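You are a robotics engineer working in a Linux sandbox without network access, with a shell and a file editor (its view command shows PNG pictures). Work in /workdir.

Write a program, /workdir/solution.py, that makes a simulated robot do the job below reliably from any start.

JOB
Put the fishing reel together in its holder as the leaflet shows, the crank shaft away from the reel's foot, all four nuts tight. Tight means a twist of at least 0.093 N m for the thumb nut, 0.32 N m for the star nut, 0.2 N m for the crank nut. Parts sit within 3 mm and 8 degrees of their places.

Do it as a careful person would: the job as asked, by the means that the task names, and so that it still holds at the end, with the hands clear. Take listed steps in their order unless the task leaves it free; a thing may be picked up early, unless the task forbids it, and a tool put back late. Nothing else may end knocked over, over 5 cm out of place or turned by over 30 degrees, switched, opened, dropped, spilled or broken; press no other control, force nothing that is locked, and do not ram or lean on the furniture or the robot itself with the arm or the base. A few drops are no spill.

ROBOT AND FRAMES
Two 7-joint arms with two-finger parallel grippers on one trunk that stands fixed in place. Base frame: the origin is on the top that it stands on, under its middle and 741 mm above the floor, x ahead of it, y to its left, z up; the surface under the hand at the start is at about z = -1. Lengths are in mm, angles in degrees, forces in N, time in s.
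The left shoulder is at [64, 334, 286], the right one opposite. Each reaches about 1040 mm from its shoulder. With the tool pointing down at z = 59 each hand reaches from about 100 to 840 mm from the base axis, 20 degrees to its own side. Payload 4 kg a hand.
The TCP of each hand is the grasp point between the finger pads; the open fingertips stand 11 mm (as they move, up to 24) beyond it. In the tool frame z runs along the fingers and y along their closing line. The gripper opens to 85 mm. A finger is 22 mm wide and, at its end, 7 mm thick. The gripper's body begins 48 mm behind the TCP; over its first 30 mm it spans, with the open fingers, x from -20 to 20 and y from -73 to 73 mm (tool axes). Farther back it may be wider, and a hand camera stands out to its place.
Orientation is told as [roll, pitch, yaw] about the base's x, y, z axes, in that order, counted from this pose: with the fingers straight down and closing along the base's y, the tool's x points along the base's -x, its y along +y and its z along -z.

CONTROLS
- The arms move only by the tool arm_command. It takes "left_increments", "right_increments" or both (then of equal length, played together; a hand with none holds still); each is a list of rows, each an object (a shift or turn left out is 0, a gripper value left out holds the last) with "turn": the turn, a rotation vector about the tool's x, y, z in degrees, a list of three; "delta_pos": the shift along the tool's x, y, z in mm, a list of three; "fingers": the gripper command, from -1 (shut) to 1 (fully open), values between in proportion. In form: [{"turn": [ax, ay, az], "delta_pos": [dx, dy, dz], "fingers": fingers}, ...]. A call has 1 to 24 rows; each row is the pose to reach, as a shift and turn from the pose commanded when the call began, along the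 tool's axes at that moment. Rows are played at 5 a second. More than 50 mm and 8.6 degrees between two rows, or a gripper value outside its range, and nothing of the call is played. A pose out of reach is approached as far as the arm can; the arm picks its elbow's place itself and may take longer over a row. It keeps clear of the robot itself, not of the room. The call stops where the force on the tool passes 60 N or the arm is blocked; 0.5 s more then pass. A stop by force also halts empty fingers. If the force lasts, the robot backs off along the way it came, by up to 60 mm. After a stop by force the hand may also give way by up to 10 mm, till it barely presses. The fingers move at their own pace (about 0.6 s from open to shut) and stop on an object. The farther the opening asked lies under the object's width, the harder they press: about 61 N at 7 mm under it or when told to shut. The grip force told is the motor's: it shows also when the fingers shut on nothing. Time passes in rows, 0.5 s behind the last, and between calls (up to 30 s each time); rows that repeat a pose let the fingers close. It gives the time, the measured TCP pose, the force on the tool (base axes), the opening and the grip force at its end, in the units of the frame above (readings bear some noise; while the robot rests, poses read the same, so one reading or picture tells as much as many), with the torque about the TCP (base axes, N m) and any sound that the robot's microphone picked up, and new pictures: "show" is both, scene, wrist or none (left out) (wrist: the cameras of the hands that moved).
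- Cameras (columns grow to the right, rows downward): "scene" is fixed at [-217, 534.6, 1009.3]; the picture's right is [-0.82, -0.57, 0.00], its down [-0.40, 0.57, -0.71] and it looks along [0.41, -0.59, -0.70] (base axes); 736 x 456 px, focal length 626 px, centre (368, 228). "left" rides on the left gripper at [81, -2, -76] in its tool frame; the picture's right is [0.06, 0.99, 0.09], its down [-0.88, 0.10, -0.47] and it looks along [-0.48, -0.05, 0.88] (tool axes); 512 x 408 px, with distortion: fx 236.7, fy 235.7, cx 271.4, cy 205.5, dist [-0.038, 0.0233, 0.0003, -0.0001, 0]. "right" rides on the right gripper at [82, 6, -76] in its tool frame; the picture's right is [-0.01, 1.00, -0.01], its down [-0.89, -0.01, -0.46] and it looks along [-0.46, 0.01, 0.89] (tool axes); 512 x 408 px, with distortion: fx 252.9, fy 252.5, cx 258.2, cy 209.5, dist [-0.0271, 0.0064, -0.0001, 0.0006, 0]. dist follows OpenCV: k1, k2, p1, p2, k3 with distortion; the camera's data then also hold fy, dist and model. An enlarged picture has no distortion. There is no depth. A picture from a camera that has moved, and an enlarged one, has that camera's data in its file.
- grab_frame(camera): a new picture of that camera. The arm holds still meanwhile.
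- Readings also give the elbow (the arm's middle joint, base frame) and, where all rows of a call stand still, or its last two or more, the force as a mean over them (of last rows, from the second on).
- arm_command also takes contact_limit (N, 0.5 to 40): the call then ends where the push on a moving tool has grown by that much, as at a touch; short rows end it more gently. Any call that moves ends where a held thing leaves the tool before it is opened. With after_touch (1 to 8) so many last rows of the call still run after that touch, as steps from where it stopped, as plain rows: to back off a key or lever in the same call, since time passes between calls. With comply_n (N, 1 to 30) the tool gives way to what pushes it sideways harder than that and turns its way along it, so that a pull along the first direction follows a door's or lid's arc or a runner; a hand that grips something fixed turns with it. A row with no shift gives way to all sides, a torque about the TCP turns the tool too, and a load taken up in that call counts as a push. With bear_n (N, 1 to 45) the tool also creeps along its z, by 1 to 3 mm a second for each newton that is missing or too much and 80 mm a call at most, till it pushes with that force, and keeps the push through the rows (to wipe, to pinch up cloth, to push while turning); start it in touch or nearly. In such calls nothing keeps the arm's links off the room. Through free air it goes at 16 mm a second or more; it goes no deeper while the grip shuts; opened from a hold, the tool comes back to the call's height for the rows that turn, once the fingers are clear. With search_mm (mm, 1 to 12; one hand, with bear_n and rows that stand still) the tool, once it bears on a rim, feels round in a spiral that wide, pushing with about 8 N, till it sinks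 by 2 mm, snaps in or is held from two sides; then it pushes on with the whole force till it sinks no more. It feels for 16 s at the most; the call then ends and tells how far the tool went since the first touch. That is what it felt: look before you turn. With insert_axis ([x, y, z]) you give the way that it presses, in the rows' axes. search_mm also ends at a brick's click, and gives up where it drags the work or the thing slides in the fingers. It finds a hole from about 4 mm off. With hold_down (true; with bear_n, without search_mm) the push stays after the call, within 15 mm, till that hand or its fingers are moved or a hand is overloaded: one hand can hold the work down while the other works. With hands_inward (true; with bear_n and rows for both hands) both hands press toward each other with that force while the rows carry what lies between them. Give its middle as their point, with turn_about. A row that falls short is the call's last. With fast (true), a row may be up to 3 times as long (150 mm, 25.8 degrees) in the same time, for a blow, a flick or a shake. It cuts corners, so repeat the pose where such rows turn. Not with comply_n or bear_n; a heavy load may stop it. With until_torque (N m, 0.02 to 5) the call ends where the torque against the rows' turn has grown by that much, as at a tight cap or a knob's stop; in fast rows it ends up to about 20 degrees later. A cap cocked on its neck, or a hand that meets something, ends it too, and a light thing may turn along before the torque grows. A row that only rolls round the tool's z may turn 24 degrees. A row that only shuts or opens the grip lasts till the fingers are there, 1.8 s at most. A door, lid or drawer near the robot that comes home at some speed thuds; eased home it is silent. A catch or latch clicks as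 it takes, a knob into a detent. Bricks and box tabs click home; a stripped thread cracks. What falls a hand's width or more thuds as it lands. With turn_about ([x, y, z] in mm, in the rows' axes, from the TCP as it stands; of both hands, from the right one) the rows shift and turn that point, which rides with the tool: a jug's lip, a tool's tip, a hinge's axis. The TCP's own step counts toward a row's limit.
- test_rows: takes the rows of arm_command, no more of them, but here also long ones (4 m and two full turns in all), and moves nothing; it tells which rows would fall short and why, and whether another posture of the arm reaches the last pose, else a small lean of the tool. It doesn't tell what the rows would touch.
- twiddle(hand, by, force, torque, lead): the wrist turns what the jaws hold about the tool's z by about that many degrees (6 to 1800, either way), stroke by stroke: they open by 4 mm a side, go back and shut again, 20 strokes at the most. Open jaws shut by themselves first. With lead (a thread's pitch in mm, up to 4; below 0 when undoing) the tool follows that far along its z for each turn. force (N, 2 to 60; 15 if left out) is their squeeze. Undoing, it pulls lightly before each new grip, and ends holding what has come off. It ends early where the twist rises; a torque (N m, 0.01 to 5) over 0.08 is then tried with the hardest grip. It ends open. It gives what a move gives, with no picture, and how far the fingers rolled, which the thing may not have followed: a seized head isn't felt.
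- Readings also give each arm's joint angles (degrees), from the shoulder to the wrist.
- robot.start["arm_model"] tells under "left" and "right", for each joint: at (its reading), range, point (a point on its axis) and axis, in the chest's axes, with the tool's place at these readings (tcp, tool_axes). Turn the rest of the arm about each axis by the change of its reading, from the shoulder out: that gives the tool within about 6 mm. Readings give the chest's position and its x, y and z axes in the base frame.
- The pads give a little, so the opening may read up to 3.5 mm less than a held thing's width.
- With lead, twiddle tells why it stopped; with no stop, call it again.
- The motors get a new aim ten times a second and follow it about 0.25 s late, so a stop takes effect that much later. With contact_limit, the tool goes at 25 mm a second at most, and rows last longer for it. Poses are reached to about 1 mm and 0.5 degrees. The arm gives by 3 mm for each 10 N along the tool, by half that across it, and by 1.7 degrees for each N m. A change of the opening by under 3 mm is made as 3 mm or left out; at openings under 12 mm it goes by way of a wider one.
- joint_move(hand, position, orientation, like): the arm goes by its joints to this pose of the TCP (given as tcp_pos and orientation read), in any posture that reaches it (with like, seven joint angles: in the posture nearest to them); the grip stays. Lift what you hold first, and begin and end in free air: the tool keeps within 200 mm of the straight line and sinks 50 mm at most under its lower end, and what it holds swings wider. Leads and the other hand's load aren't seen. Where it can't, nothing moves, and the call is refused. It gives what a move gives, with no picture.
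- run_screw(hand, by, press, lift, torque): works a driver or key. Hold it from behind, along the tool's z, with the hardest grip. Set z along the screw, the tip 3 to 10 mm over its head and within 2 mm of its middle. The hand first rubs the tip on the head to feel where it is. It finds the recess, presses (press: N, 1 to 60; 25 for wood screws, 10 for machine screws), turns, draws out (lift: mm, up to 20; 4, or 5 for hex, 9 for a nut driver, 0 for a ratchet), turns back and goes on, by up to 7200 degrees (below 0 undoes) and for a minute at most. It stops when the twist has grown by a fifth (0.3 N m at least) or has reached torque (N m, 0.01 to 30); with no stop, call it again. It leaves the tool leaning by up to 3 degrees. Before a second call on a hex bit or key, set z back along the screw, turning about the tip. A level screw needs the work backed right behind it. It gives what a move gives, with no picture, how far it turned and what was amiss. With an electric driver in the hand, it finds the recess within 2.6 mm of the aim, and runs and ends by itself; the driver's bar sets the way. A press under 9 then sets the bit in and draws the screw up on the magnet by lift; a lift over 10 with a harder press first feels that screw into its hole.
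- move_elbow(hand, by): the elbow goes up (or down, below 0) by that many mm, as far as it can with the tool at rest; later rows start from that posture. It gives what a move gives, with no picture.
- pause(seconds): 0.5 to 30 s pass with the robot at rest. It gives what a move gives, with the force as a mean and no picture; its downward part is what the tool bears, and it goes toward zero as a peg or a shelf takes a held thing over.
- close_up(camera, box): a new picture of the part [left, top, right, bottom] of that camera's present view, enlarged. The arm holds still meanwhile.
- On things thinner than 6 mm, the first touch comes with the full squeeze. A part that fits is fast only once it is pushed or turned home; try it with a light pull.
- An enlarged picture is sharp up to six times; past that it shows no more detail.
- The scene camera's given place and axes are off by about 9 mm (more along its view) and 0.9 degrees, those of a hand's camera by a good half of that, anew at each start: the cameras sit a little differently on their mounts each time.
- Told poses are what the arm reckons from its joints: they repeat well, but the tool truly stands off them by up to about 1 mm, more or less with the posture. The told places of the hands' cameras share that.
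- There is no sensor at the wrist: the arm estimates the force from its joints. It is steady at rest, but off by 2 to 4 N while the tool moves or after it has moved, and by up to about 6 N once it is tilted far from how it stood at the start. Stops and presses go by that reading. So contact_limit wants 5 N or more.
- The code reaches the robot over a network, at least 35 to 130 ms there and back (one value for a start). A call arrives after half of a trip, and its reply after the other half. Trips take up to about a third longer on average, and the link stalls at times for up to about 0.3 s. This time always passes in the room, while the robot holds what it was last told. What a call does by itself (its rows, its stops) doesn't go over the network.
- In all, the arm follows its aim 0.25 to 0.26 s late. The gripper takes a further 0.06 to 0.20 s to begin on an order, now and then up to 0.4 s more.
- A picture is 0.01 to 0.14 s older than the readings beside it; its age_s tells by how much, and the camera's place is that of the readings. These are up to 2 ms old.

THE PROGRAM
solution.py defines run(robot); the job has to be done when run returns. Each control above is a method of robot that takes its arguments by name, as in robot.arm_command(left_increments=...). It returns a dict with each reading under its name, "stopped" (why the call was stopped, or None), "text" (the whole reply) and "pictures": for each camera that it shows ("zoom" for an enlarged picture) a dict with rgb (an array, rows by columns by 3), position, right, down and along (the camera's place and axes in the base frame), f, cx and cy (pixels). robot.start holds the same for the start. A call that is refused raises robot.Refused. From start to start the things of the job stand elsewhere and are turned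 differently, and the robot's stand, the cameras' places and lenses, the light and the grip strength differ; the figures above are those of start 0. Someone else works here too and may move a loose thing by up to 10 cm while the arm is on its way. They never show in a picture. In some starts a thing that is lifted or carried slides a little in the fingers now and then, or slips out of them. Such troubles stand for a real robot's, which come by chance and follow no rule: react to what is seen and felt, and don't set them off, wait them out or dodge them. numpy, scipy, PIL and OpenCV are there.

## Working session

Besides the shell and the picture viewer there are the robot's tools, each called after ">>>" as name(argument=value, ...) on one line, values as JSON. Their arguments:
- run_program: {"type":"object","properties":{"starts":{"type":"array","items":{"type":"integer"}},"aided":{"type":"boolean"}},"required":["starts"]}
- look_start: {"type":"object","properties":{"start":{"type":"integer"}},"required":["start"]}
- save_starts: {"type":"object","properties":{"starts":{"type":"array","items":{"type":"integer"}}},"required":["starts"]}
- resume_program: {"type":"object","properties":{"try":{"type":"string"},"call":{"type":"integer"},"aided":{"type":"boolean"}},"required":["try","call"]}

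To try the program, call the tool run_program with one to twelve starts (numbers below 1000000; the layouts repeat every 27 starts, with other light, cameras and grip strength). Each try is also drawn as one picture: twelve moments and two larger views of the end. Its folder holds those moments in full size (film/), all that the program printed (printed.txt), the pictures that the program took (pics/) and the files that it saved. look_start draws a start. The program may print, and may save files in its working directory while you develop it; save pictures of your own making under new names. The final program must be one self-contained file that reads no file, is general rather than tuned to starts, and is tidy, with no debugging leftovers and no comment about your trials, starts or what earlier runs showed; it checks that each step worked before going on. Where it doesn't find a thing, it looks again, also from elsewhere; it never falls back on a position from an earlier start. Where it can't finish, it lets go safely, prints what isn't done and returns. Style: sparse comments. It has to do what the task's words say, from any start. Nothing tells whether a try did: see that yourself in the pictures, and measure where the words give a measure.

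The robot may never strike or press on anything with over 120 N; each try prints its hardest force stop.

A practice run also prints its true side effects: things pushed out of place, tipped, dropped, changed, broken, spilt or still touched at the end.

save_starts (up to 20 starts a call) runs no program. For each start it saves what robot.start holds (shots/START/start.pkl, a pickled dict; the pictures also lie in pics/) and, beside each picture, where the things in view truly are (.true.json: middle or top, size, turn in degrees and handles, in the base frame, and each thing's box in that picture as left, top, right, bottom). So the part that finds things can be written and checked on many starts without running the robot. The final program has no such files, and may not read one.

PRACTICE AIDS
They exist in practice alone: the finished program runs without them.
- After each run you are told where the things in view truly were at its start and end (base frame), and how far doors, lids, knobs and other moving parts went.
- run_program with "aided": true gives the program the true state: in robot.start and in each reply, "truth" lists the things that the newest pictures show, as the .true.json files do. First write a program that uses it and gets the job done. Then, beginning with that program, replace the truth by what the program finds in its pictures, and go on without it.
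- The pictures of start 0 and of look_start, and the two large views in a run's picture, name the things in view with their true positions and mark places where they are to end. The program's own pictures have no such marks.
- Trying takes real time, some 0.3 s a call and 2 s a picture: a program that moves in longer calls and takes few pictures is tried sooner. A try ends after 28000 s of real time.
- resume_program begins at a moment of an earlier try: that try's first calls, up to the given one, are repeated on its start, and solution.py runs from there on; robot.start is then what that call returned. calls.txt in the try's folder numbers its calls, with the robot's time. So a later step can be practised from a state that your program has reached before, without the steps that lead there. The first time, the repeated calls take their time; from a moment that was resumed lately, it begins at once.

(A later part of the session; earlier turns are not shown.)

```bash
cd /workdir; ls; ls src dev; wc -l src/* dev/*
```

```text
build.py
dev
old
pics
runs
shots
solution.py
src
start0
tmp
dev:
base0.py
base1.py
devlog.py
exp1.py
exp2.py
exp3.py
exp4.py

src:
a_geometry.py
b_shape.py
c_parts.py
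d_vision.py
e_arm.py
f_bench.py
g_finding.py
   98 src/a_geometry.py
  159 src/b_shape.py
  118 src/c_parts.py
  171 src/d_vision.py
  187 src/e_arm.py
   99 src/f_bench.py
  115 src/g_finding.py
   29 dev/base0.py
   53 dev/base1.py
   37 dev/devlog.py
   94 dev/exp1.py
  104 dev/exp2.py
  119 dev/exp3.py
   30 dev/exp4.py
 1413 total
```

```bash
cd /workdir; tail -30 runs/015_start19/log.txt | cut -c1-400; echo ------; cat runs/015_start4/log.txt | cut -c1-250 | head -80
```

```text
[6 3]   frame? left [315.3  94.7  12. ] [0.47, 0.43, 0.52, 0.39]
[8 3]   frame? right [308.91 105.11  12.  ] [0.54, 0.47, 0.67, 0.45]
[9 3]   frame? right [ 459.13 -129.35   12.  ] [0.11, 0.11, 0.11, 0.11]
[9 3] frame [ 313.33  101.24   12.     -0.     -0.   -136.27] 0.47
[10 3]   leaflet 0.2 0.39 [-64.25 338.81 -13.52   0.    -0.    -1.51]
[10 3] cpu 1.71
[24 24]     > left hand out of reach, approached as far as the arm can: row 4 (row 4: joint 1, 7 at its end (1 is at the shoulder); short by 1.0 mm and 6.0 degrees)
------
[6 3]   frame? left [ 315.56 -211.39   12.  ] [0.42, 0.46, 0.44, 0.42]
[7 3]   frame? left [825.9  -67.01  12.  ] [0.21, 0.15, 0.18, 0.16]
[8 3]   frame? left [ 603.14 -348.46   12.  ] [0.11, 0.11, 0.12, 0.13]
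[10 3]   frame? right [ 252.9  -525.09   12.  ] [0.26, 0.27, 0.28, 0.27]
[11 3]   frame? right [ 300.93 -213.81   12.  ] [0.42, 0.41, 0.44, 0.44]
[12 3]   frame? right [850.02 189.41  12.  ] [0.16, 0.19, 0.19, 0.18]
[13 3]   frame? right [ 594.45 -328.01   12.  ] [0.07, 0.07, 0.06, 0.07]
[13 3] frame [ 318.55 -212.44   12.      0.      0.     84.95] 0.96
[14 3]   leaflet 0.3 0.49 [  31.05 -341.93  -16.04    0.      0.   -174.82]
[14 3] cpu 2.2
[46 37]   calibrated left [-5.87 -2.4  -4.4  -0.02 -0.06 -1.88 -0.96 -1.43 -1.79  0.51 -0.14 -0.07] 0.49
[79 72]   calibrated right [  1.29  -0.99   0.98   0.06  -0.12 -26.52  -5.96   5.41   7.69  -0.43   0.6   -0.35] 0.56
[79 72] frame [ 313.97 -215.83    8.58   -0.11   -0.15   56.56] 4.15 [([317.0, -219.0, 55.0], -124.0)]
[79 72] lookouts 352 381 4.56
[79 72] stand right [ 40.   360.   362.58   0.     0.    -0.   -50.  ] 124 381
[102 79] stand right [-140.    220.    362.58    0.      0.     -0.      0.  ] 105 257
[113 88] stand right [  80.    500.    362.58    0.     -0.      0.   -100.  ] 53 152
[130 106] stand right [-40.   360.   362.58   0.     0.    -0.     0.  ] 32 99
[150 114] stand right [ 40.   500.   362.58   0.     0.    -0.   -50.  ] 25 67
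```

```bash
cd /workdir; cat src/a_geometry.py src/b_shape.py src/c_parts.py
```

```text
"""Puts the fishing reel together in its holder, in the order of the leaflet.

Parts are found and measured by fitting their edges to the hand cameras' pictures.
Lengths are in mm, angles in degrees; poses are 4 x 4 matrices in the base frame.
"""
from functools import cached_property, lru_cache
from itertools import product

import cv2
import numpy as np
from numpy.linalg import inv, norm
from scipy import ndimage
from scipy.spatial import ConvexHull
from scipy.spatial.transform import Rotation


# ---------------------------------------------------------------- geometry

def pose(shift=(0, 0, 0), turn=(0, 0, 0)):
    T = np.eye(4)
    T[:3, :3] = cv2.Rodrigues(np.radians(np.array(turn, float)))[0]
    T[:3, 3] = shift
    return T


def rz(angle):
    return pose(turn=(0, 0, angle))


def ry(angle):
    return pose(turn=(0, angle, 0))


def rx(angle):
    return pose(turn=(angle, 0, 0))


def up(height):
    return pose((0, 0, height))


def apply(T, points):
    return np.asarray(points) @ T[:3, :3].T + T[:3, 3]


def turn_of(T):
    return Rotation.from_matrix(T[:3, :3]).as_rotvec(degrees=True)


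def wrap(angle, period=360):
    return (angle + period / 2) % period - period / 2


def bearing(v):
    return np.degrees(np.arctan2(v[1], v[0]))


def heading(angle):
    return np.array([np.cos(np.radians(angle)), np.sin(np.radians(angle)), 0 * angle]).T


def unit(v):
    return v / np.maximum(norm(v, axis=-1, keepdims=True), 1e-9)


def swing(a, b):
    """The shortest turn that takes direction a to direction b."""
    axis = np.cross(a, b)
    return unit(axis) * np.degrees(np.arctan2(norm(axis), np.dot(a, b)))


def nudge(T, x):
    """T shifted and turned about its origin, along the base's axes."""
    return pose(T[:3, 3] + x[:3], x[3:6]) @ pose(-T[:3, 3]) @ T


def change(A, B):
    """The nudge that takes A to B."""
    return np.r_[B[:3, 3] - A[:3, 3], turn_of(B @ inv(A))]


def slant(T):
    return np.degrees(np.arccos(np.clip(T[2, 2], -1, 1)))


def lattice(reach, step, a=(1, 0, 0), b=(0, 1, 0)):
    ticks = step * np.arange(-round(reach / step), round(reach / step) + 1.)
    return (ticks[:, None, None] * np.array(a) + ticks[:, None] * np.array(b)).reshape(-1, 3)


Z = np.array([0., 0., 1.])
FLAT = np.array([1., 1., 0.])
DOWN = ry(180)


def tool(place, yaw, tilt=0):
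    """A tool pose whose camera faces along yaw; a positive tilt raises the camera."""
    return pose(place) @ rz(yaw) @ ry(tilt) @ DOWN
from a_geometry import *  #DEV


# ---------------------------------------------------------------- shapes

class Shape:
    """A rigid thing as edges that a picture shows and solids that hide them."""

    def __init__(self):
        self.rings, self.walls, self.lines, self.tubes, self.blocks, self.corners = [], [], [], [], [], []

    def ring(self, r, z, at=(0, 0)):
        self.rings.append((*at, z, r))
        return self

    def wall(self, r0, z0, r1, z1, at=(0, 0)):
        self.walls.append((*at, r0, z0, r1, z1))
        return self

    def solid(self, r, z0, z1, at=(0, 0), bore=0):
        self.tubes.append((*at, bore, r, z0, z1))
        self.corners += [[*at, z] + r * heading(np.arange(0, 360, 90 if r < 5 else 30)) for z in (z0, z1)]
        return self

    def convex(self, corners):
        faces = np.unique(ConvexHull(corners).equations.round(6), axis=0)
        self.blocks.append((faces[:, :3], -faces[:, 3]))
        self.corners.append(corners)
        return self

    def outline(self, corners, z):
        self.lines += [((*a, z), (*b, z)) for a, b in zip(corners, np.roll(corners, -1, 0))]
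        return self

    def tube(self, r, z0, z1, bore=0, chamfer=0, mouth=0, at=(0, 0)):
        for z, inward in ((z0, 1), (z1, -1)):
            self.ring(r - chamfer, z, at)
            if chamfer:
                self.ring(r, z + inward * chamfer, at)
            if bore:
                self.ring(bore + mouth, z, at)
            if mouth:
                self.ring(bore, z + inward * mouth, at)
        self.solid(r - chamfer, z0, z1, at, bore + mouth)
        if chamfer or mouth:
            self.tubes.append((*at, bore, r, z0 + max(chamfer, mouth), z1 - max(chamfer, mouth)))
        return self.wall(r, z0 + chamfer, r, z1 - chamfer, at)

    def prism(self, corners, z0, z1, edges=True):
        if edges:
            self.outline(corners, z0).outline(corners, z1)
            self.lines += [((*c, z0), (*c, z1)) for c in corners]
        return self.convex([(*c, z) for c in corners for z in (z0, z1)])

    def box(self, x0, x1, y0, y1, z0, z1, edges=True):
        return self.prism([(x0, y0), (x1, y0), (x1, y1), (x0, y1)], z0, z1, edges)

    @cached_property
    def skin(self):
        return np.vstack(self.corners)

    @cached_property
    def ball(self):
        centre = (self.skin.min(0) + self.skin.max(0)) / 2
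        return centre, 1.04 * norm(self.skin - centre, axis=1).max()

    def distance(self, points):
        gap = np.full(len(points), np.inf)
        if self.tubes:
            x, y, _, outer, z0, z1 = np.array(self.tubes).T[:, :, None]
            beside = np.hypot(points[:, 0] - x, points[:, 1] - y) - outer
            beyond = np.maximum(z0 - points[:, 2], points[:, 2] - z1)
            gap = (np.hypot(beside.clip(0), beyond.clip(0)) + np.maximum(beside, beyond).clip(None, 0)).min(0)
        for normals, offsets in self.blocks:
            gap = np.minimum(gap, (points @ normals.T - offsets).max(1))
        return gap

    def hides(self, eye, points, margin=-0.06):
        ray = eye - points
        hidden = np.zeros(len(points), bool)
        if self.tubes:
            x, y, inner, outer, z0, z1 = np.array(self.tubes).T[:, :, None]
            rise = np.where(abs(ray[:, 2]) < 1e-6, 1e-6, ray[:, 2])
            a, b = (z0 - margin - points[:, 2]) / rise, (z1 + margin - points[:, 2]) / rise
            first, last = np.minimum(a, b).clip(0, 1), np.maximum(a, b).clip(0, 1)
            dx, dy = points[:, 0] - x, points[:, 1] - y
            nearest = -(dx * ray[:, 0] + dy * ray[:, 1]) / (ray[:, 0] ** 2 + ray[:, 1] ** 2 + 1e-9)
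            r0, r1, r2 = (np.hypot(dx + t * ray[:, 0], dy + t * ray[:, 1])
                          for t in (nearest.clip(first, last), first, last))
            in_wall = (inner == 0) | (np.maximum(r1, r2) > inner - margin)
            hidden = ((last > first) & (r0 < outer + margin) & in_wall).any(0)
        for normals, offsets in self.blocks:
            rate = ray @ normals.T + 1e-9
            t = (offsets + margin - points @ normals.T) / rate
            hidden |= np.where(rate < 0, t, 0).max(1).clip(0) < np.where(rate > 0, t, 1).min(1).clip(None, 1)
        return hidden

    def edges(self, eye, spacing):
        """Points on the edges that are seen from eye, and the edges' directions there."""
        points, tangents, lines = [np.zeros((0, 3))], [np.zeros((0, 3))], list(self.lines)
        for x, y, z, r in self.rings:
            count = max(8, int(2 * np.pi * r / spacing))
            out = heading(np.arange(count) * 360 / count + 37 * r)
            points.append([x, y, z] + r * out)
            tangents.append(out[:, [1, 0, 2]] * [-1, 1, 0])
        for x, y, r0, z0, r1, z1 in self.walls:
            toward = eye[:2] - [x, y]
            cosine = (r0 + (r1 - r0) * (eye[2] - z0) / (z1 - z0)) / (norm(toward) + 1e-9)
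            for sign in (1, -1) if abs(cosine) < 1 else ():
                out = heading(bearing(toward) + sign * np.degrees(np.arccos(cosine)))
                lines.append(([x, y, z0] + r0 * out, [x, y, z1] + r1 * out))
        if lines:
            a, b = np.array(lines, float).transpose(1, 0, 2)
            seen_length = norm(np.cross(b - a, unit(eye - a)), axis=1)
            counts = np.ceil(seen_length / spacing - 0.15).astype(int)
            which = np.repeat(np.arange(len(a)), counts)
            share = (np.arange(len(which)) - (np.cumsum(counts) - counts)[which] + 0.5) / counts[which]
            points.append(a[which] + share[:, None] * (b - a)[which])
            tangents.append(unit(b - a)[which])
        points, tangents = np.vstack(points), np.vstack(tangents)
        seen = ~self.hides(eye, points)
        return points[seen], tangents[seen]


class Body:
    """A shape at a place."""

    def __init__(self, shape, T):
        self.shape, self.T = shape, T

    @property
    def centre(self):
        return apply(self.T, self.shape.ball[0])

    def local(self, points):
        return (points - self.T[:3, 3]) @ self.T[:3, :3]


def in_sight(eye, points, bodies):
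    seen = np.ones(len(points), bool)
    rays = unit(points - eye)
    for body in bodies:
        toward = body.centre - eye
        near = seen & (toward @ toward - (rays @ toward).clip(0) ** 2 < body.shape.ball[1] ** 2)
        if near.any():
            seen[near] = ~body.shape.hides(body.local(eye), body.local(points[near]), 0.4)
    return seen


def gaps(balls, bodies, far=60):
    """The least distance from each body to the balls (rows of x, y, z and radius), up to far."""
    low, high = (balls[:, :3] - balls[:, 3:]).min(0), (balls[:, :3] + balls[:, 3:]).max(0)
    out = np.full(len(bodies), float(far))
    for i, body in enumerate(bodies):
        centre, reach = body.centre, body.shape.ball[1] + far
        if norm(centre - centre.clip(low, high)) < reach:
            near = balls[norm(balls[:, :3] - centre, axis=1) - balls[:, 3] < reach]
            out[i] = (body.shape.distance(body.local(near[:, :3])) - near[:, 3]).min(initial=far)
    return out
from b_shape import *  #DEV


# ---------------------------------------------------------------- the reel
# The frame's axes: x along its two rods, y toward its foot, z up from the holder's top.

ROD_A, ROD_B, PIN, SHAFT = (-39, 0), (39, 0), (0, -39), (0, -24)
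BOARD = 16


def frame_shape():
    s = Shape().tube(47, 0, 20, bore=31, chamfer=1.2).ring(31, 10).solid(32, 0, 10)
    s.tube(8, 9, 18, bore=3.2, chamfer=1, mouth=1).tube(2.35, 19, 34, chamfer=0.8, at=PIN)
    for at in (ROD_A, ROD_B):
        s.wall(2.32, 20, 2.32, 82, at).wall(2.5, 83, 2.5, 95, at).ring(2.5, 95.3, at).solid(2.3, 20, 96, at)
    return s.box(-5.8, 5.8, 44, 55, 5, 46).box(-32, 32, 53.1, 57, 33, 46.3)


def spool_shape():
    s = Shape().tube(2.97, 0, 70, chamfer=1).tube(6, 50.2, 51.8).wall(25, 13, 25, 47).solid(25, 12, 48)
    return s.tube(28, 9.8, 12.4, chamfer=0.7).tube(28, 47.4, 50.1, chamfer=0.7)


def plate_shape():
    s = Shape().tube(47, 0, 5).ring(3, 5, ROD_A).ring(3, 5, ROD_B).ring(3.7, 5)
    s.ring(3.55, 5, SHAFT).wall(3.55, 5, 3.55, 29, SHAFT).wall(4, 34, 4, 62, SHAFT)
    return s.ring(4, 62.6, SHAFT).ring(3, 63.7, SHAFT).solid(3.55, 4, 63, SHAFT).solid(4, 33, 62.6, SHAFT)


def gear_shape(teeth, root, tip, flank, height, bore):
    tooth = [(root, -flank, 0), (tip, -0.52, 0), (tip, 0.52, 0), (root, flank, 0)]
    corners = np.vstack([apply(rz(360 * k / teeth), tooth) for k in range(teeth)])[:, :2]
    s = Shape().outline(corners, height).outline(corners, 0).ring(bore, height).ring(bore, 0)
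    return s.solid(tip - 0.5, 0, height, bore=bore)


def cover_shape():
    s = Shape().ring(46.8, 17.8).ring(47, 0).wall(47, 0, 47, 17).solid(46.8, 0, 17.8).tube(10, 17, 27, chamfer=1)
    return s.ring(3.1, 18, ROD_A).ring(3.1, 18, ROD_B).ring(8.3, 18, SHAFT)


def star_shape():
    s = Shape().tube(9, 0, 12, bore=4.3, chamfer=0.5, mouth=0.85)
    arm = [(7, -4.55, 0), (22, -2.9, 0), (23.7, -0.5, 0), (23.7, 0.5, 0), (22, 2.9, 0), (7, 4.55, 0)]
    face = [(7, -4, 0), (21.7, -2.3, 0), (23.1, 0, 0), (21.7, 2.3, 0), (7, 4, 0)]
    for k in range(6):
        s.prism(apply(rz(60 * k), arm)[:, :2], 3.8, 10.1).outline(apply(rz(60 * k), face)[:, :2], 10.7)
    return s


def crank_shape():
    s = Shape().tube(9, 0, 8, bore=4.3, chamfer=0.65, mouth=0.85).box(-48, 48, -6, 6, 0, 4)
    for at in ((-43, 0), (43, 0)):
        s.ring(5.9, 31, at).ring(8.4, 28.2, at).wall(8.4, 15, 8.4, 28, at).wall(5.7, 5, 8.2, 14, at)
        s.solid(8.35, 14, 28.2, at).solid(5.6, 4, 30.9, at)
    return s


def cap_shape():
    return Shape().ring(9.7, 13).ring(9.8, 0.6).wall(9.85, 1, 9.85, 12.5).solid(9.7, 0, 13).solid(6, 13, 17)


def holder_shape():
    s = Shape().box(-80, 80, -80, 80, -BOARD, 0)
    for at in (*product((-37.5, 37.5), repeat=2), (-11.5, 55), (11.5, 55)):
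        s.solid(4.8, 0, 12, at)
    return s


def block_shape():
    s = Shape().box(-74.5, 74.5, -34.5, 34.5, 0, 14).ring(3.6, 14, (-35, 0))
    for at in ((28, -21.5), (28, 21.5), (65, 0)):
        s.tube(2.3, 14, 26, at=at)
    return s


def leaflet_shape():
    sheet = pose((0, -96, 2)) @ rx(61)
    s = Shape().convex([(x, *p) for x in (-210, 210) for p in ((-96, 0), (-96, 2), (49.4, 264.3), (97, 0))])
    s.lines += [apply(sheet, [(x, 0, 0.1), (x, 300, 0.1)]) for x in (-210, 210)]
    s.lines += [apply(sheet, [(x, 95, 0.1), (x, 271, 0.1)]) for x in (-122, -41, 41, 122)]
    s.lines += [apply(sheet, [(-210, y, 0.1), (210, y, 0.1)]) for y in (0, 95, 183, 271, 300)]
    return s


class Kind:
    """A sort of part. It is gripped across width, about the upright line through axle, with the
    fingertips at height floor. It looks the same after a turn by period (0: after any turn)."""

    def __init__(self, name, shape, colour, radius, height, width=0, floor=0, period=0, axle=(0, 0)):
        self.name, self.shape, self.colour, self.radius, self.height = name, shape, colour, radius, height
        self.width, self.floor, self.period, self.axle = width, floor, period, axle
        self.middle = np.array([0, 0, height / 2])
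        self.extent = np.hypot(radius, height / 2)


FRAME = Kind("reel frame", frame_shape(), "blue", 52, 96, period=360)
HOLDER = Kind("holder", holder_shape(), "wood", 114, 0, period=90)
BLOCK = Kind("block", block_shape(), "wood", 83, 14, period=360)
LEAFLET = Kind("leaflet", leaflet_shape(), "paper", 230, 265, period=360)
PILLAR = Kind("pillar", Shape().tube(6, 0, 40, bore=2.95, chamfer=0.52, mouth=0.82), "metal", 6, 40, 12, 20)
SPOOL = Kind("spool", spool_shape(), "green", 28, 70, 6, 54)
PLATE = Kind("bridge plate", plate_shape(), "metal", 47, 64, 8, 36, 360, SHAFT)
SMALL_GEAR = Kind("small gear", gear_shape(12, 5.75, 8.03, 1, 12, 3.3), "brass", 8, 12, 13, 2.5, 30)
LARGE_GEAR = Kind("large gear", gear_shape(29, 15.9, 18, 1.15, 9, 4.3), "brass", 18, 9, 33, 2, 360 / 29)
COLLAR = Kind("drag collar", Shape().tube(13, 0, 3, chamfer=0.55).tube(7.5, 2, 19, bore=4.5, chamfer=1),
              "black", 13, 19, 15, 6)
COVER = Kind("gear cover", cover_shape(), "blue", 47, 27, 20, 19.5, 360)
THUMB_NUT = Kind("thumb nut", Shape().tube(8.8, 0, 14, bore=2.75, mouth=0.75), "metal", 9, 14, 18, 3)
STAR_NUT = Kind("star nut", star_shape(), "brass", 24, 12, 42, 2.5, 60)
CRANK = Kind("crank", crank_shape(), "metal", 52, 31, 18, 1.8, 180)
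CRANK_NUT = Kind("crank nut", cap_shape(), "black", 10, 17, 20, 3)


class Thing(Body):
    def __init__(self, kind, T):
        super().__init__(kind.shape, T)
        self.kind = kind
```

```bash
cd /workdir; cat src/d_vision.py src/e_arm.py
```

```text
from c_parts import *  #DEV


# ---------------------------------------------------------------- pictures

def camera_pose(picture):
    T = np.eye(4)
    T[:3] = np.c_[picture["right"], picture["down"], picture["along"], picture["position"]]
    T[:3, :3] = Rotation.from_matrix(T[:3, :3]).as_matrix()
    return T


def sample(image, uv):
    uv = np.asarray(uv, np.float32)
    flat = uv.reshape(len(uv), -1, 2)
    out = [cv2.remap(image, flat[i:i + 30000], None, cv2.INTER_LINEAR, borderMode=cv2.BORDER_REPLICATE)
           for i in range(0, len(flat), 30000)]
    return np.concatenate(out).reshape(uv.shape[:-1] + image.shape[2:])


class View:
    """An enlarged picture; screens are the bodies known to stand in it."""

    def __init__(self, picture, correction=np.eye(4), cast=1):
        self.rgb, self.f = picture["rgb"], picture["f"]
        self.centre = np.array([picture["cx"], picture["cy"]])
        self.told = camera_pose(picture)
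        self.T = self.told @ correction
        self.cast, self.screens, self.fields = cast, [], {}

    @property
    def eye(self):
        return self.T[:3, 3]

    def pixels(self, local):
        return self.centre + self.f * local[..., :2] / np.maximum(local[..., 2:], 1)

    def project(self, points):
        return self.pixels(apply(inv(self.T), points))

    def on_level(self, uv, z):
        ray = self.T[:3, :3] @ np.r_[(uv - self.centre) / self.f, 1]
        return self.eye + ray * (z - self.eye[2]) / min(ray[2], -0.01)

    def inside(self, uv, border=3):
        return ((uv > border) & (uv < np.array(self.rgb.shape[1::-1]) - 1 - border)).all(-1)

    def shows(self, points):
        return self.inside(self.project(points)) & self.unscreened(points)

    def unscreened(self, points):
        return in_sight(self.eye, points, self.screens)

    def scale(self, point):
        """Millimetres to the pixel at that point."""
        return max(apply(inv(self.T), point)[2], 30) / self.f

    @cached_property
    def smooth(self):
        return cv2.GaussianBlur(self.rgb.astype(np.float32), (0, 0), 0.7)

    @cached_property
    def grain(self):
        steps = norm(self.smooth[::3, 2::3] - self.smooth[::3, :-2:3], axis=2) / 2
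        return max(float(np.percentile(steps, 40)), 0.5)

    @cached_property
    def colours(self):
        r, g, b = (cv2.blur(self.rgb, (3, 3)) / self.cast + 6).transpose(2, 0, 1)
        return {"blue": (b > 1.35 * r) & (b > 1.15 * g), "green": (g > 1.3 * b) & (g > 0.99 * r),
                "brown": (r > 1.25 * b) & (r > 1.03 * g)}

    def directions(self, shrink):
        """The edges' directions as doubled angles, in the picture made smaller by that factor."""
        if shrink not in self.fields:
            small = cv2.resize(self.rgb.astype(np.float32), None, fx=1 / shrink, fy=1 / shrink,
                               interpolation=cv2.INTER_AREA)
            gx, gy = cv2.Sobel(small, -1, 1, 0) / 8, cv2.Sobel(small, -1, 0, 1) / 8
            xx, yy, xy = (gx * gx).sum(2), (gy * gy).sum(2), (gx * gy).sum(2)
            level = xx + yy + 0.3 * cv2.GaussianBlur(xx + yy, (0, 0), 1.5)
            level += max(8 * float(np.percentile(level, 30)), 12)
            field = np.dstack([(xx - yy) / level, 2 * xy / level])
            field[[0, -1]] = field[:, [0, -1]] = 0
            self.fields[shrink] = field
        return self.fields[shrink]

    def crossings(self, uv, normal, reach):
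        """Offsets and strengths of the picture's edges along each normal."""
        t = np.arange(-reach - 2, reach + 3)
        across = normal[:, ::-1] * [1, -1]
        line = uv[:, None] + t[:, None] * normal[:, None]
        a, b, c = (sample(self.smooth, line + k * across[:, None]) for k in (-1.3, 0, 1.3))
        profile = (a + b + c) / 3
        slope = norm(profile[:, 2:] - profile[:, :-2], axis=2) / 2
        skew = norm(c - a, axis=2)[:, 2:-2] / 2.6
        left, mid, right = slope[:, :-2], slope[:, 1:-1], slope[:, 2:]
        peak = (mid > left) & (mid >= right)
        strength = peak * mid ** 2 / (mid ** 2 + 6 * skew ** 2 + (3 * self.grain) ** 2)
        strength = np.maximum(strength - 0.15, 0) / 0.85
        offset = t[2:-2] + peak * 0.5 * (right - left) / np.maximum(2 * mid - left - right, 1e-6)
        best = np.argsort(-strength, axis=1)[:, :6]
        return np.take_along_axis(offset, best, 1), np.take_along_axis(strength, best, 1)


def visible_edges(view, shape, T, spacing=5):
    """Edge points in the shape's frame, with their pixels and their normals in the picture."""
    points, tangents = shape.edges(apply(inv(T), view.eye), spacing * view.scale(T[:3, 3]))
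    seen = view.shows(apply(T, points))
    points, tangents = points[seen], tangents[seen]
    uv = view.project(apply(T, points))
    along = unit(view.project(apply(T, points + 0.1 * tangents)) - uv)
    return points, uv, along[:, ::-1] * [1, -1]


def agreement(view, shape, T, shifts, step, most=150):
    """How well the picture's edges run like the shape's, for T moved by each of shifts (step apart)."""
    scale = view.scale(T[:3, 3])
    shrink = 2 ** (max(0, round(2 * np.log2(step / 1.6 / scale))) / 2)
    points, tangents = shape.edges(apply(inv(T), view.eye), 1.5 * step)
    seen = view.unscreened(apply(T, points))
    if seen.sum() < max(8, 0.2 * len(seen)):
        return np.zeros(len(shifts))
    chosen = np.nonzero(seen)[0][np.unique(np.linspace(0, seen.sum() - 1, most).astype(int))]
    local = inv(view.T) @ T
    points, tangents = apply(local, points[chosen]), tangents[chosen] @ local[:3, :3].T
    a, b = unit(view.pixels(points + 0.1 * tangents) - view.pixels(points)).T
    wanted = np.c_[b * b - a * a, -2 * a * b].astype(np.float32).ravel() / len(a)
    lens = np.array([[view.f, 0, view.centre[0] + 0.5 - shrink / 2],
                     [0, view.f, view.centre[1] + 0.5 - shrink / 2], [0, 0, shrink]])
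    own = (lens @ points.T).astype(np.float32)
    moved = (lens @ (shifts @ view.T[:3, :3]).T).astype(np.float32)
    out = []
    for i in range(0, len(shifts), 2000):
        u, v, w = moved[:, i:i + 2000, None] + own[:, None]
        found = cv2.remap(view.directions(shrink), u / w, v / w, cv2.INTER_LINEAR)
        out.append(found.reshape(len(w), -1) @ wanted)
    return np.concatenate(out)


def fit(pairs, placing, spread, reaches=(1.5, 0.6), start=None):
    """Finds the numbers x for which placing(x), a pose for each (view, shape) pair, best lays the
    shapes on the pictures' edges. Gives x and the share of edges that are met."""
    spread = np.array(spread, float)
    x = np.zeros(len(spread)) if start is None else np.array(start, float)
    prior = np.diag(spread ** -2.)
    for reach in reaches:
        poses = placing(x)
        nudged = [placing(x + 0.01 * e) for e in np.eye(len(x))]
        rows = []
        for i, (view, shape) in enumerate(pairs):
            points, uv, normal = visible_edges(view, shape, poses[i])
            if len(points):
                pixels = int(np.clip(reach / view.scale(poses[i][:3, 3]), 4, 60))
                rates = [((view.project(apply(T[i], points)) - uv) * normal).sum(1) / 0.01 for T in nudged]
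                rows.append((np.array(rates).T, *view.crossings(uv, normal, pixels), np.full(len(uv), pixels)))
        if sum(len(r[0]) for r in rows) < 12:
            return x, 0.
        J, offset, strength, pixels = (np.concatenate(c) for c in zip(*rows))
        step = np.zeros(len(x))
        for k in np.linspace(0, 1.2, 16).clip(0, 1):
            sigma = (pixels / 2.5) ** (1 - k)
            miss = offset - (J @ step)[:, None]
            pull = strength * np.exp(-0.5 * (miss / sigma[:, None]) ** 2)
            total = pull.sum(1)
            weight = 0.3 * total / (total + 0.2) / sigma ** 2
            H = J.T @ (J * weight[:, None]) + prior
            error = (pull * miss).sum(1) / (total + 1e-9)
            step += 1.3 * np.linalg.solve(H, J.T @ (weight * error) - prior @ (x + step))
        x = x + step
    met = (strength * np.exp(-0.5 * (miss / 1.3) ** 2)).max(1)
    return x, float(met.mean())
from d_vision import *  #DEV


# ---------------------------------------------------------------- the arms

UPPER_ARM, FOREARM, HAND = 421, 314, 309
OPEN = 85


class Trouble(Exception):
    """A step did not work."""


def tip(width):
    """How far the fingertips stand beyond the TCP at this opening."""
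    return np.sqrt(57.15 ** 2 - (width / 2 - 5.5) ** 2) - 32.9


def finger_boxes(width):
    end, near = tip(width), width / 2
    finger = ((11, 0, 6.6, -37.4, 0), (8, 6, 14, -45, -6), (19, 0, 31, -60, -39), (19, 0, min(44, 73 - near), -72, -55))
    return [(-x, x, *sorted((side * (near + y0), side * (near + y1))), end + z0, end + z1)
            for x, y0, y1, z0, z1 in finger for side in (1, -1)] + [(-20, 20, -73, 73, -100, -48)]


@lru_cache(maxsize=64)
def finger_shape(width):
    s, end = Shape(), tip(width)
    for box in finger_boxes(width):
        s.box(*box, edges=False)
    for side in (1, -1):
        inner, seam, outer = (side * (width / 2 + y) for y in (0, 1.5, 6.6))
        s.lines += [((x, y, end - 36), (x, y, end - 6)) for x, y in ((11, seam), (11, outer), (-11, inner))]
        s.lines += 3 * [((11, seam, end - z), (11, outer, end - z)) for z in (37.4, 3.8)]
    return s


@lru_cache(maxsize=64)
def hand_balls(width):
    """The hand as balls in the tool's frame, with a margin that grows away from the fingertips."""
    balls = [(0, 0, z, 40) for z in range(-135, -HAND, -35)] + [(0, 0, -HAND, 50)]
    for box in finger_boxes(width) + [(-56, -30, -17, 17, -121, -77), (33, 78, -46, 46, -164, -139)]:
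        spans = np.reshape(box, (3, 2))
        r = np.diff(spans).min() / 2
        inner = [np.linspace(a + r, b - r, int((b - a - 2 * r) / (1.7 * r) + 1.9)) for a, b in spans]
        balls += [*product(*inner, [r]), *product(*spans, [0])]
    balls = np.array(balls)
    balls[:, 3] += 0.5 + 0.035 * (tip(width) - balls[:, 2])
    return balls


def link(a, b, radius):
    return Body(Shape().solid(radius, -radius, norm(b - a) + radius), pose(a, swing(Z, unit(b - a + 0.01))))


class Arm:
    def __init__(self, robot, name):
        self.robot, self.name = robot, name
        self.side = 1 if name == "left" else -1
        start = robot.start
        self.shoulder = start["chest position"] + start["arm_model"][name]["point"][0] * FLAT
        self.read(start)
        self.aim = self.T
        self.lens = robot.grab_frame(camera=name)["pictures"][name]
        self.mount = inv(self.T) @ camera_pose(self.lens)
        self.correction = np.eye(4)
        self.balance(self.lens["rgb"].reshape(-1, 3))
        self.load = None

    def balance(self, greys):
        greys = greys[greys.sum(1) >= np.percentile(greys.sum(1), 35)] + 1.
        self.cast = np.median(greys / greys.mean(1, keepdims=True), axis=0)

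    def read(self, reply):
        turn = Rotation.from_euler("xyz", reply[self.name + "_orientation"], degrees=True)
        self.T = pose(reply[self.name + "_tcp_pos"], turn.as_rotvec(degrees=True)) @ DOWN
        self.force = np.array(reply[self.name + "_wrist_force"])
        self.twist = reply[self.name + "_torque"][2]
        self.elbow = np.array(reply[self.name + "_elbow"])
        self.width = reply[self.name + "_width"]
        note_reply(self, reply)  #LOG
        return reply

    def wrist(self, T):
        return T[:3, 3] - HAND * T[:3, 2] - self.shoulder

    def strain(self, T):
        """How near the joints come to their ends at T, from 0 (nowhere) to 1 (out of reach) and more."""
        wrist = self.wrist(T)
        span, azimuth = norm(wrist), bearing(wrist)
        if not 252 < span < UPPER_ARM + FOREARM - 4:
            return 2
        bend = np.degrees(np.arccos((span ** 2 - UPPER_ARM ** 2 - FOREARM ** 2) / (2 * UPPER_ARM * FOREARM)))
        lean = np.degrees(np.arccos(wrist[2] / span) - np.arcsin(FOREARM * np.sin(np.radians(bend)) / span))
        rest = (rz(azimuth) @ ry(lean + bend)).T @ T
        return max(abs(azimuth) / 160, abs(span - 491) / 240, abs(bearing(rest[:, 2])) / 100,
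                   abs(slant(rest) - 64) / 50, abs(bearing(rest[2] * [1, -1, 1, 1])) / 165)

    def coordinates(self, T):
        """Azimuth and radius of the wrist, height of the TCP, and the tool's lean and yaw against the arm."""
        wrist = self.wrist(T)
        local = rz(-bearing(wrist)) @ T
        lean = swing(-Z, local[:3, 2])
        yaw = wrap(bearing((pose(turn=-lean) @ local)[:, 0]))
        return np.r_[bearing(wrist), norm(wrist[:2]), T[2, 3], lean, yaw]

    def placed(self, c):
        """The pose with these coordinates, its radius kept within reach."""
        T = rz(c[0]) @ pose(turn=c[3:6]) @ rz(c[6] + 180) @ DOWN
        rise = c[2] - HAND * T[2, 2] - self.shoulder[2]
        radius = np.clip(c[1], *np.sqrt((np.array([258, 724]) ** 2 - rise ** 2).clip(0)))
        T[:3, 3] = self.shoulder + radius * heading(c[0]) + rise * Z + HAND * T[:3, 2]
        return T

    def path(self, stops, step):
        poses = []
        for a, b in zip(stops, stops[1:]):
            probe = [self.placed(c) for c in np.linspace(a, b, 9)]
            moves = np.array([change(A, B) for A, B in zip(probe, probe[1:])])
            count = 8 * max(norm(moves[:, :3], axis=1).max() / step, norm(moves[:, 3:], axis=1).max() / 8.2)
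            poses += [self.placed(c) for c in np.linspace(a, b, int(count + 0.99) + 1)[1:]]
        return poses

    def balls(self, poses, width, load=None):
        balls = np.vstack([hand_balls(width), [*apply(self.mount @ self.correction, -16 * Z), 26]])
        if load:
            balls = np.vstack([balls, np.insert(apply(load.T, load.shape.skin), 3, 0, axis=1)])
        return np.vstack([np.c_[apply(T, balls[:, :3]), balls[:, 3]] for T in poses])

    def links(self):
        wrist, palm = self.shoulder + self.wrist(self.T), apply(self.T, -110 * Z)
        return [link(self.shoulder, self.elbow, 62), link(self.elbow, wrist, 58), link(wrist, palm, 48),
                Body(Shape().box(-58, 108, -75, 75, -165, 24), self.T)]

    def play(self, poses, width=None, **options):
        """Goes through the poses; False if the arm was stopped or fell short."""
        for i in range(0, len(poses), 24):
            rows = []
            for T in poses[i:i + 24]:
                step = inv(self.aim) @ T
                rows.append({"delta_pos": step[:3, 3].tolist(), "turn": turn_of(step).tolist()})
                if width is not None:
                    rows[-1]["fingers"] = float(np.clip(2 * width / OPEN - 1, -1, 1))
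            reply = self.read(self.robot.arm_command(**{self.name + "_increments": rows}, **options))
            if reply["stopped"] or "out of reach" in reply["text"]:
                self.aim = self.T
                return False
            self.aim = T
        return True

    def line(self, goal, step=12, width=None, rest=False, **options):
        move = change(self.aim, goal)
        count = int(max(norm(move[:3]) / step, norm(move[3:]) / 8.2)) + 1
        poses = [nudge(self.aim, move * (k + 1) / count) for k in range(count)]
        arrived = self.play(poses + 2 * rest * [goal], width, **options)
        if arrived and rest:
            self.aim = nudge(self.aim, 0.4 * change(self.aim, self.T))
        return arrived

    def roll(self, angle, step=23.5, **options):
        count = int(abs(angle) / step) + 1
        return self.play([self.aim @ rz(angle * (k + 1) / count) for k in range(count)], **options)

    def grip(self, width):
        self.play(2 * [self.aim], width)

    def camera(self, T):
        return T @ self.mount @ self.correction

    def pixels(self, T, points):
        local = apply(inv(self.camera(T)), points)
        return [self.lens["cx"], self.lens["cy"]] + self.lens["f"] * local[..., :2] / np.maximum(local[..., 2:], 20)

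    def enlarge(self, u=0, v=0, half=np.inf):
        rows, columns = self.lens["rgb"].shape[:2]
        half = int(np.clip(half, rows / 12, rows / 2))
        wide = int(half * columns / rows)
        u, v = int(np.clip(u, wide, columns - wide)), int(np.clip(v, half, rows - half))
        reply = self.robot.close_up(camera=self.name, box=[u - wide, v - half, u + wide, v + half])
        view = View(reply["pictures"]["zoom"], self.correction, self.cast)
        view.tool = view.told @ inv(self.mount)
        view.screens.append(Body(finger_shape(self.width), view.tool))
        return view

    def look(self, point, radius):
        depth = max(apply(inv(self.camera(self.T)), point)[2], 20)
        return self.enlarge(*self.pixels(self.T, point), self.lens["f"] * radius / depth)
```

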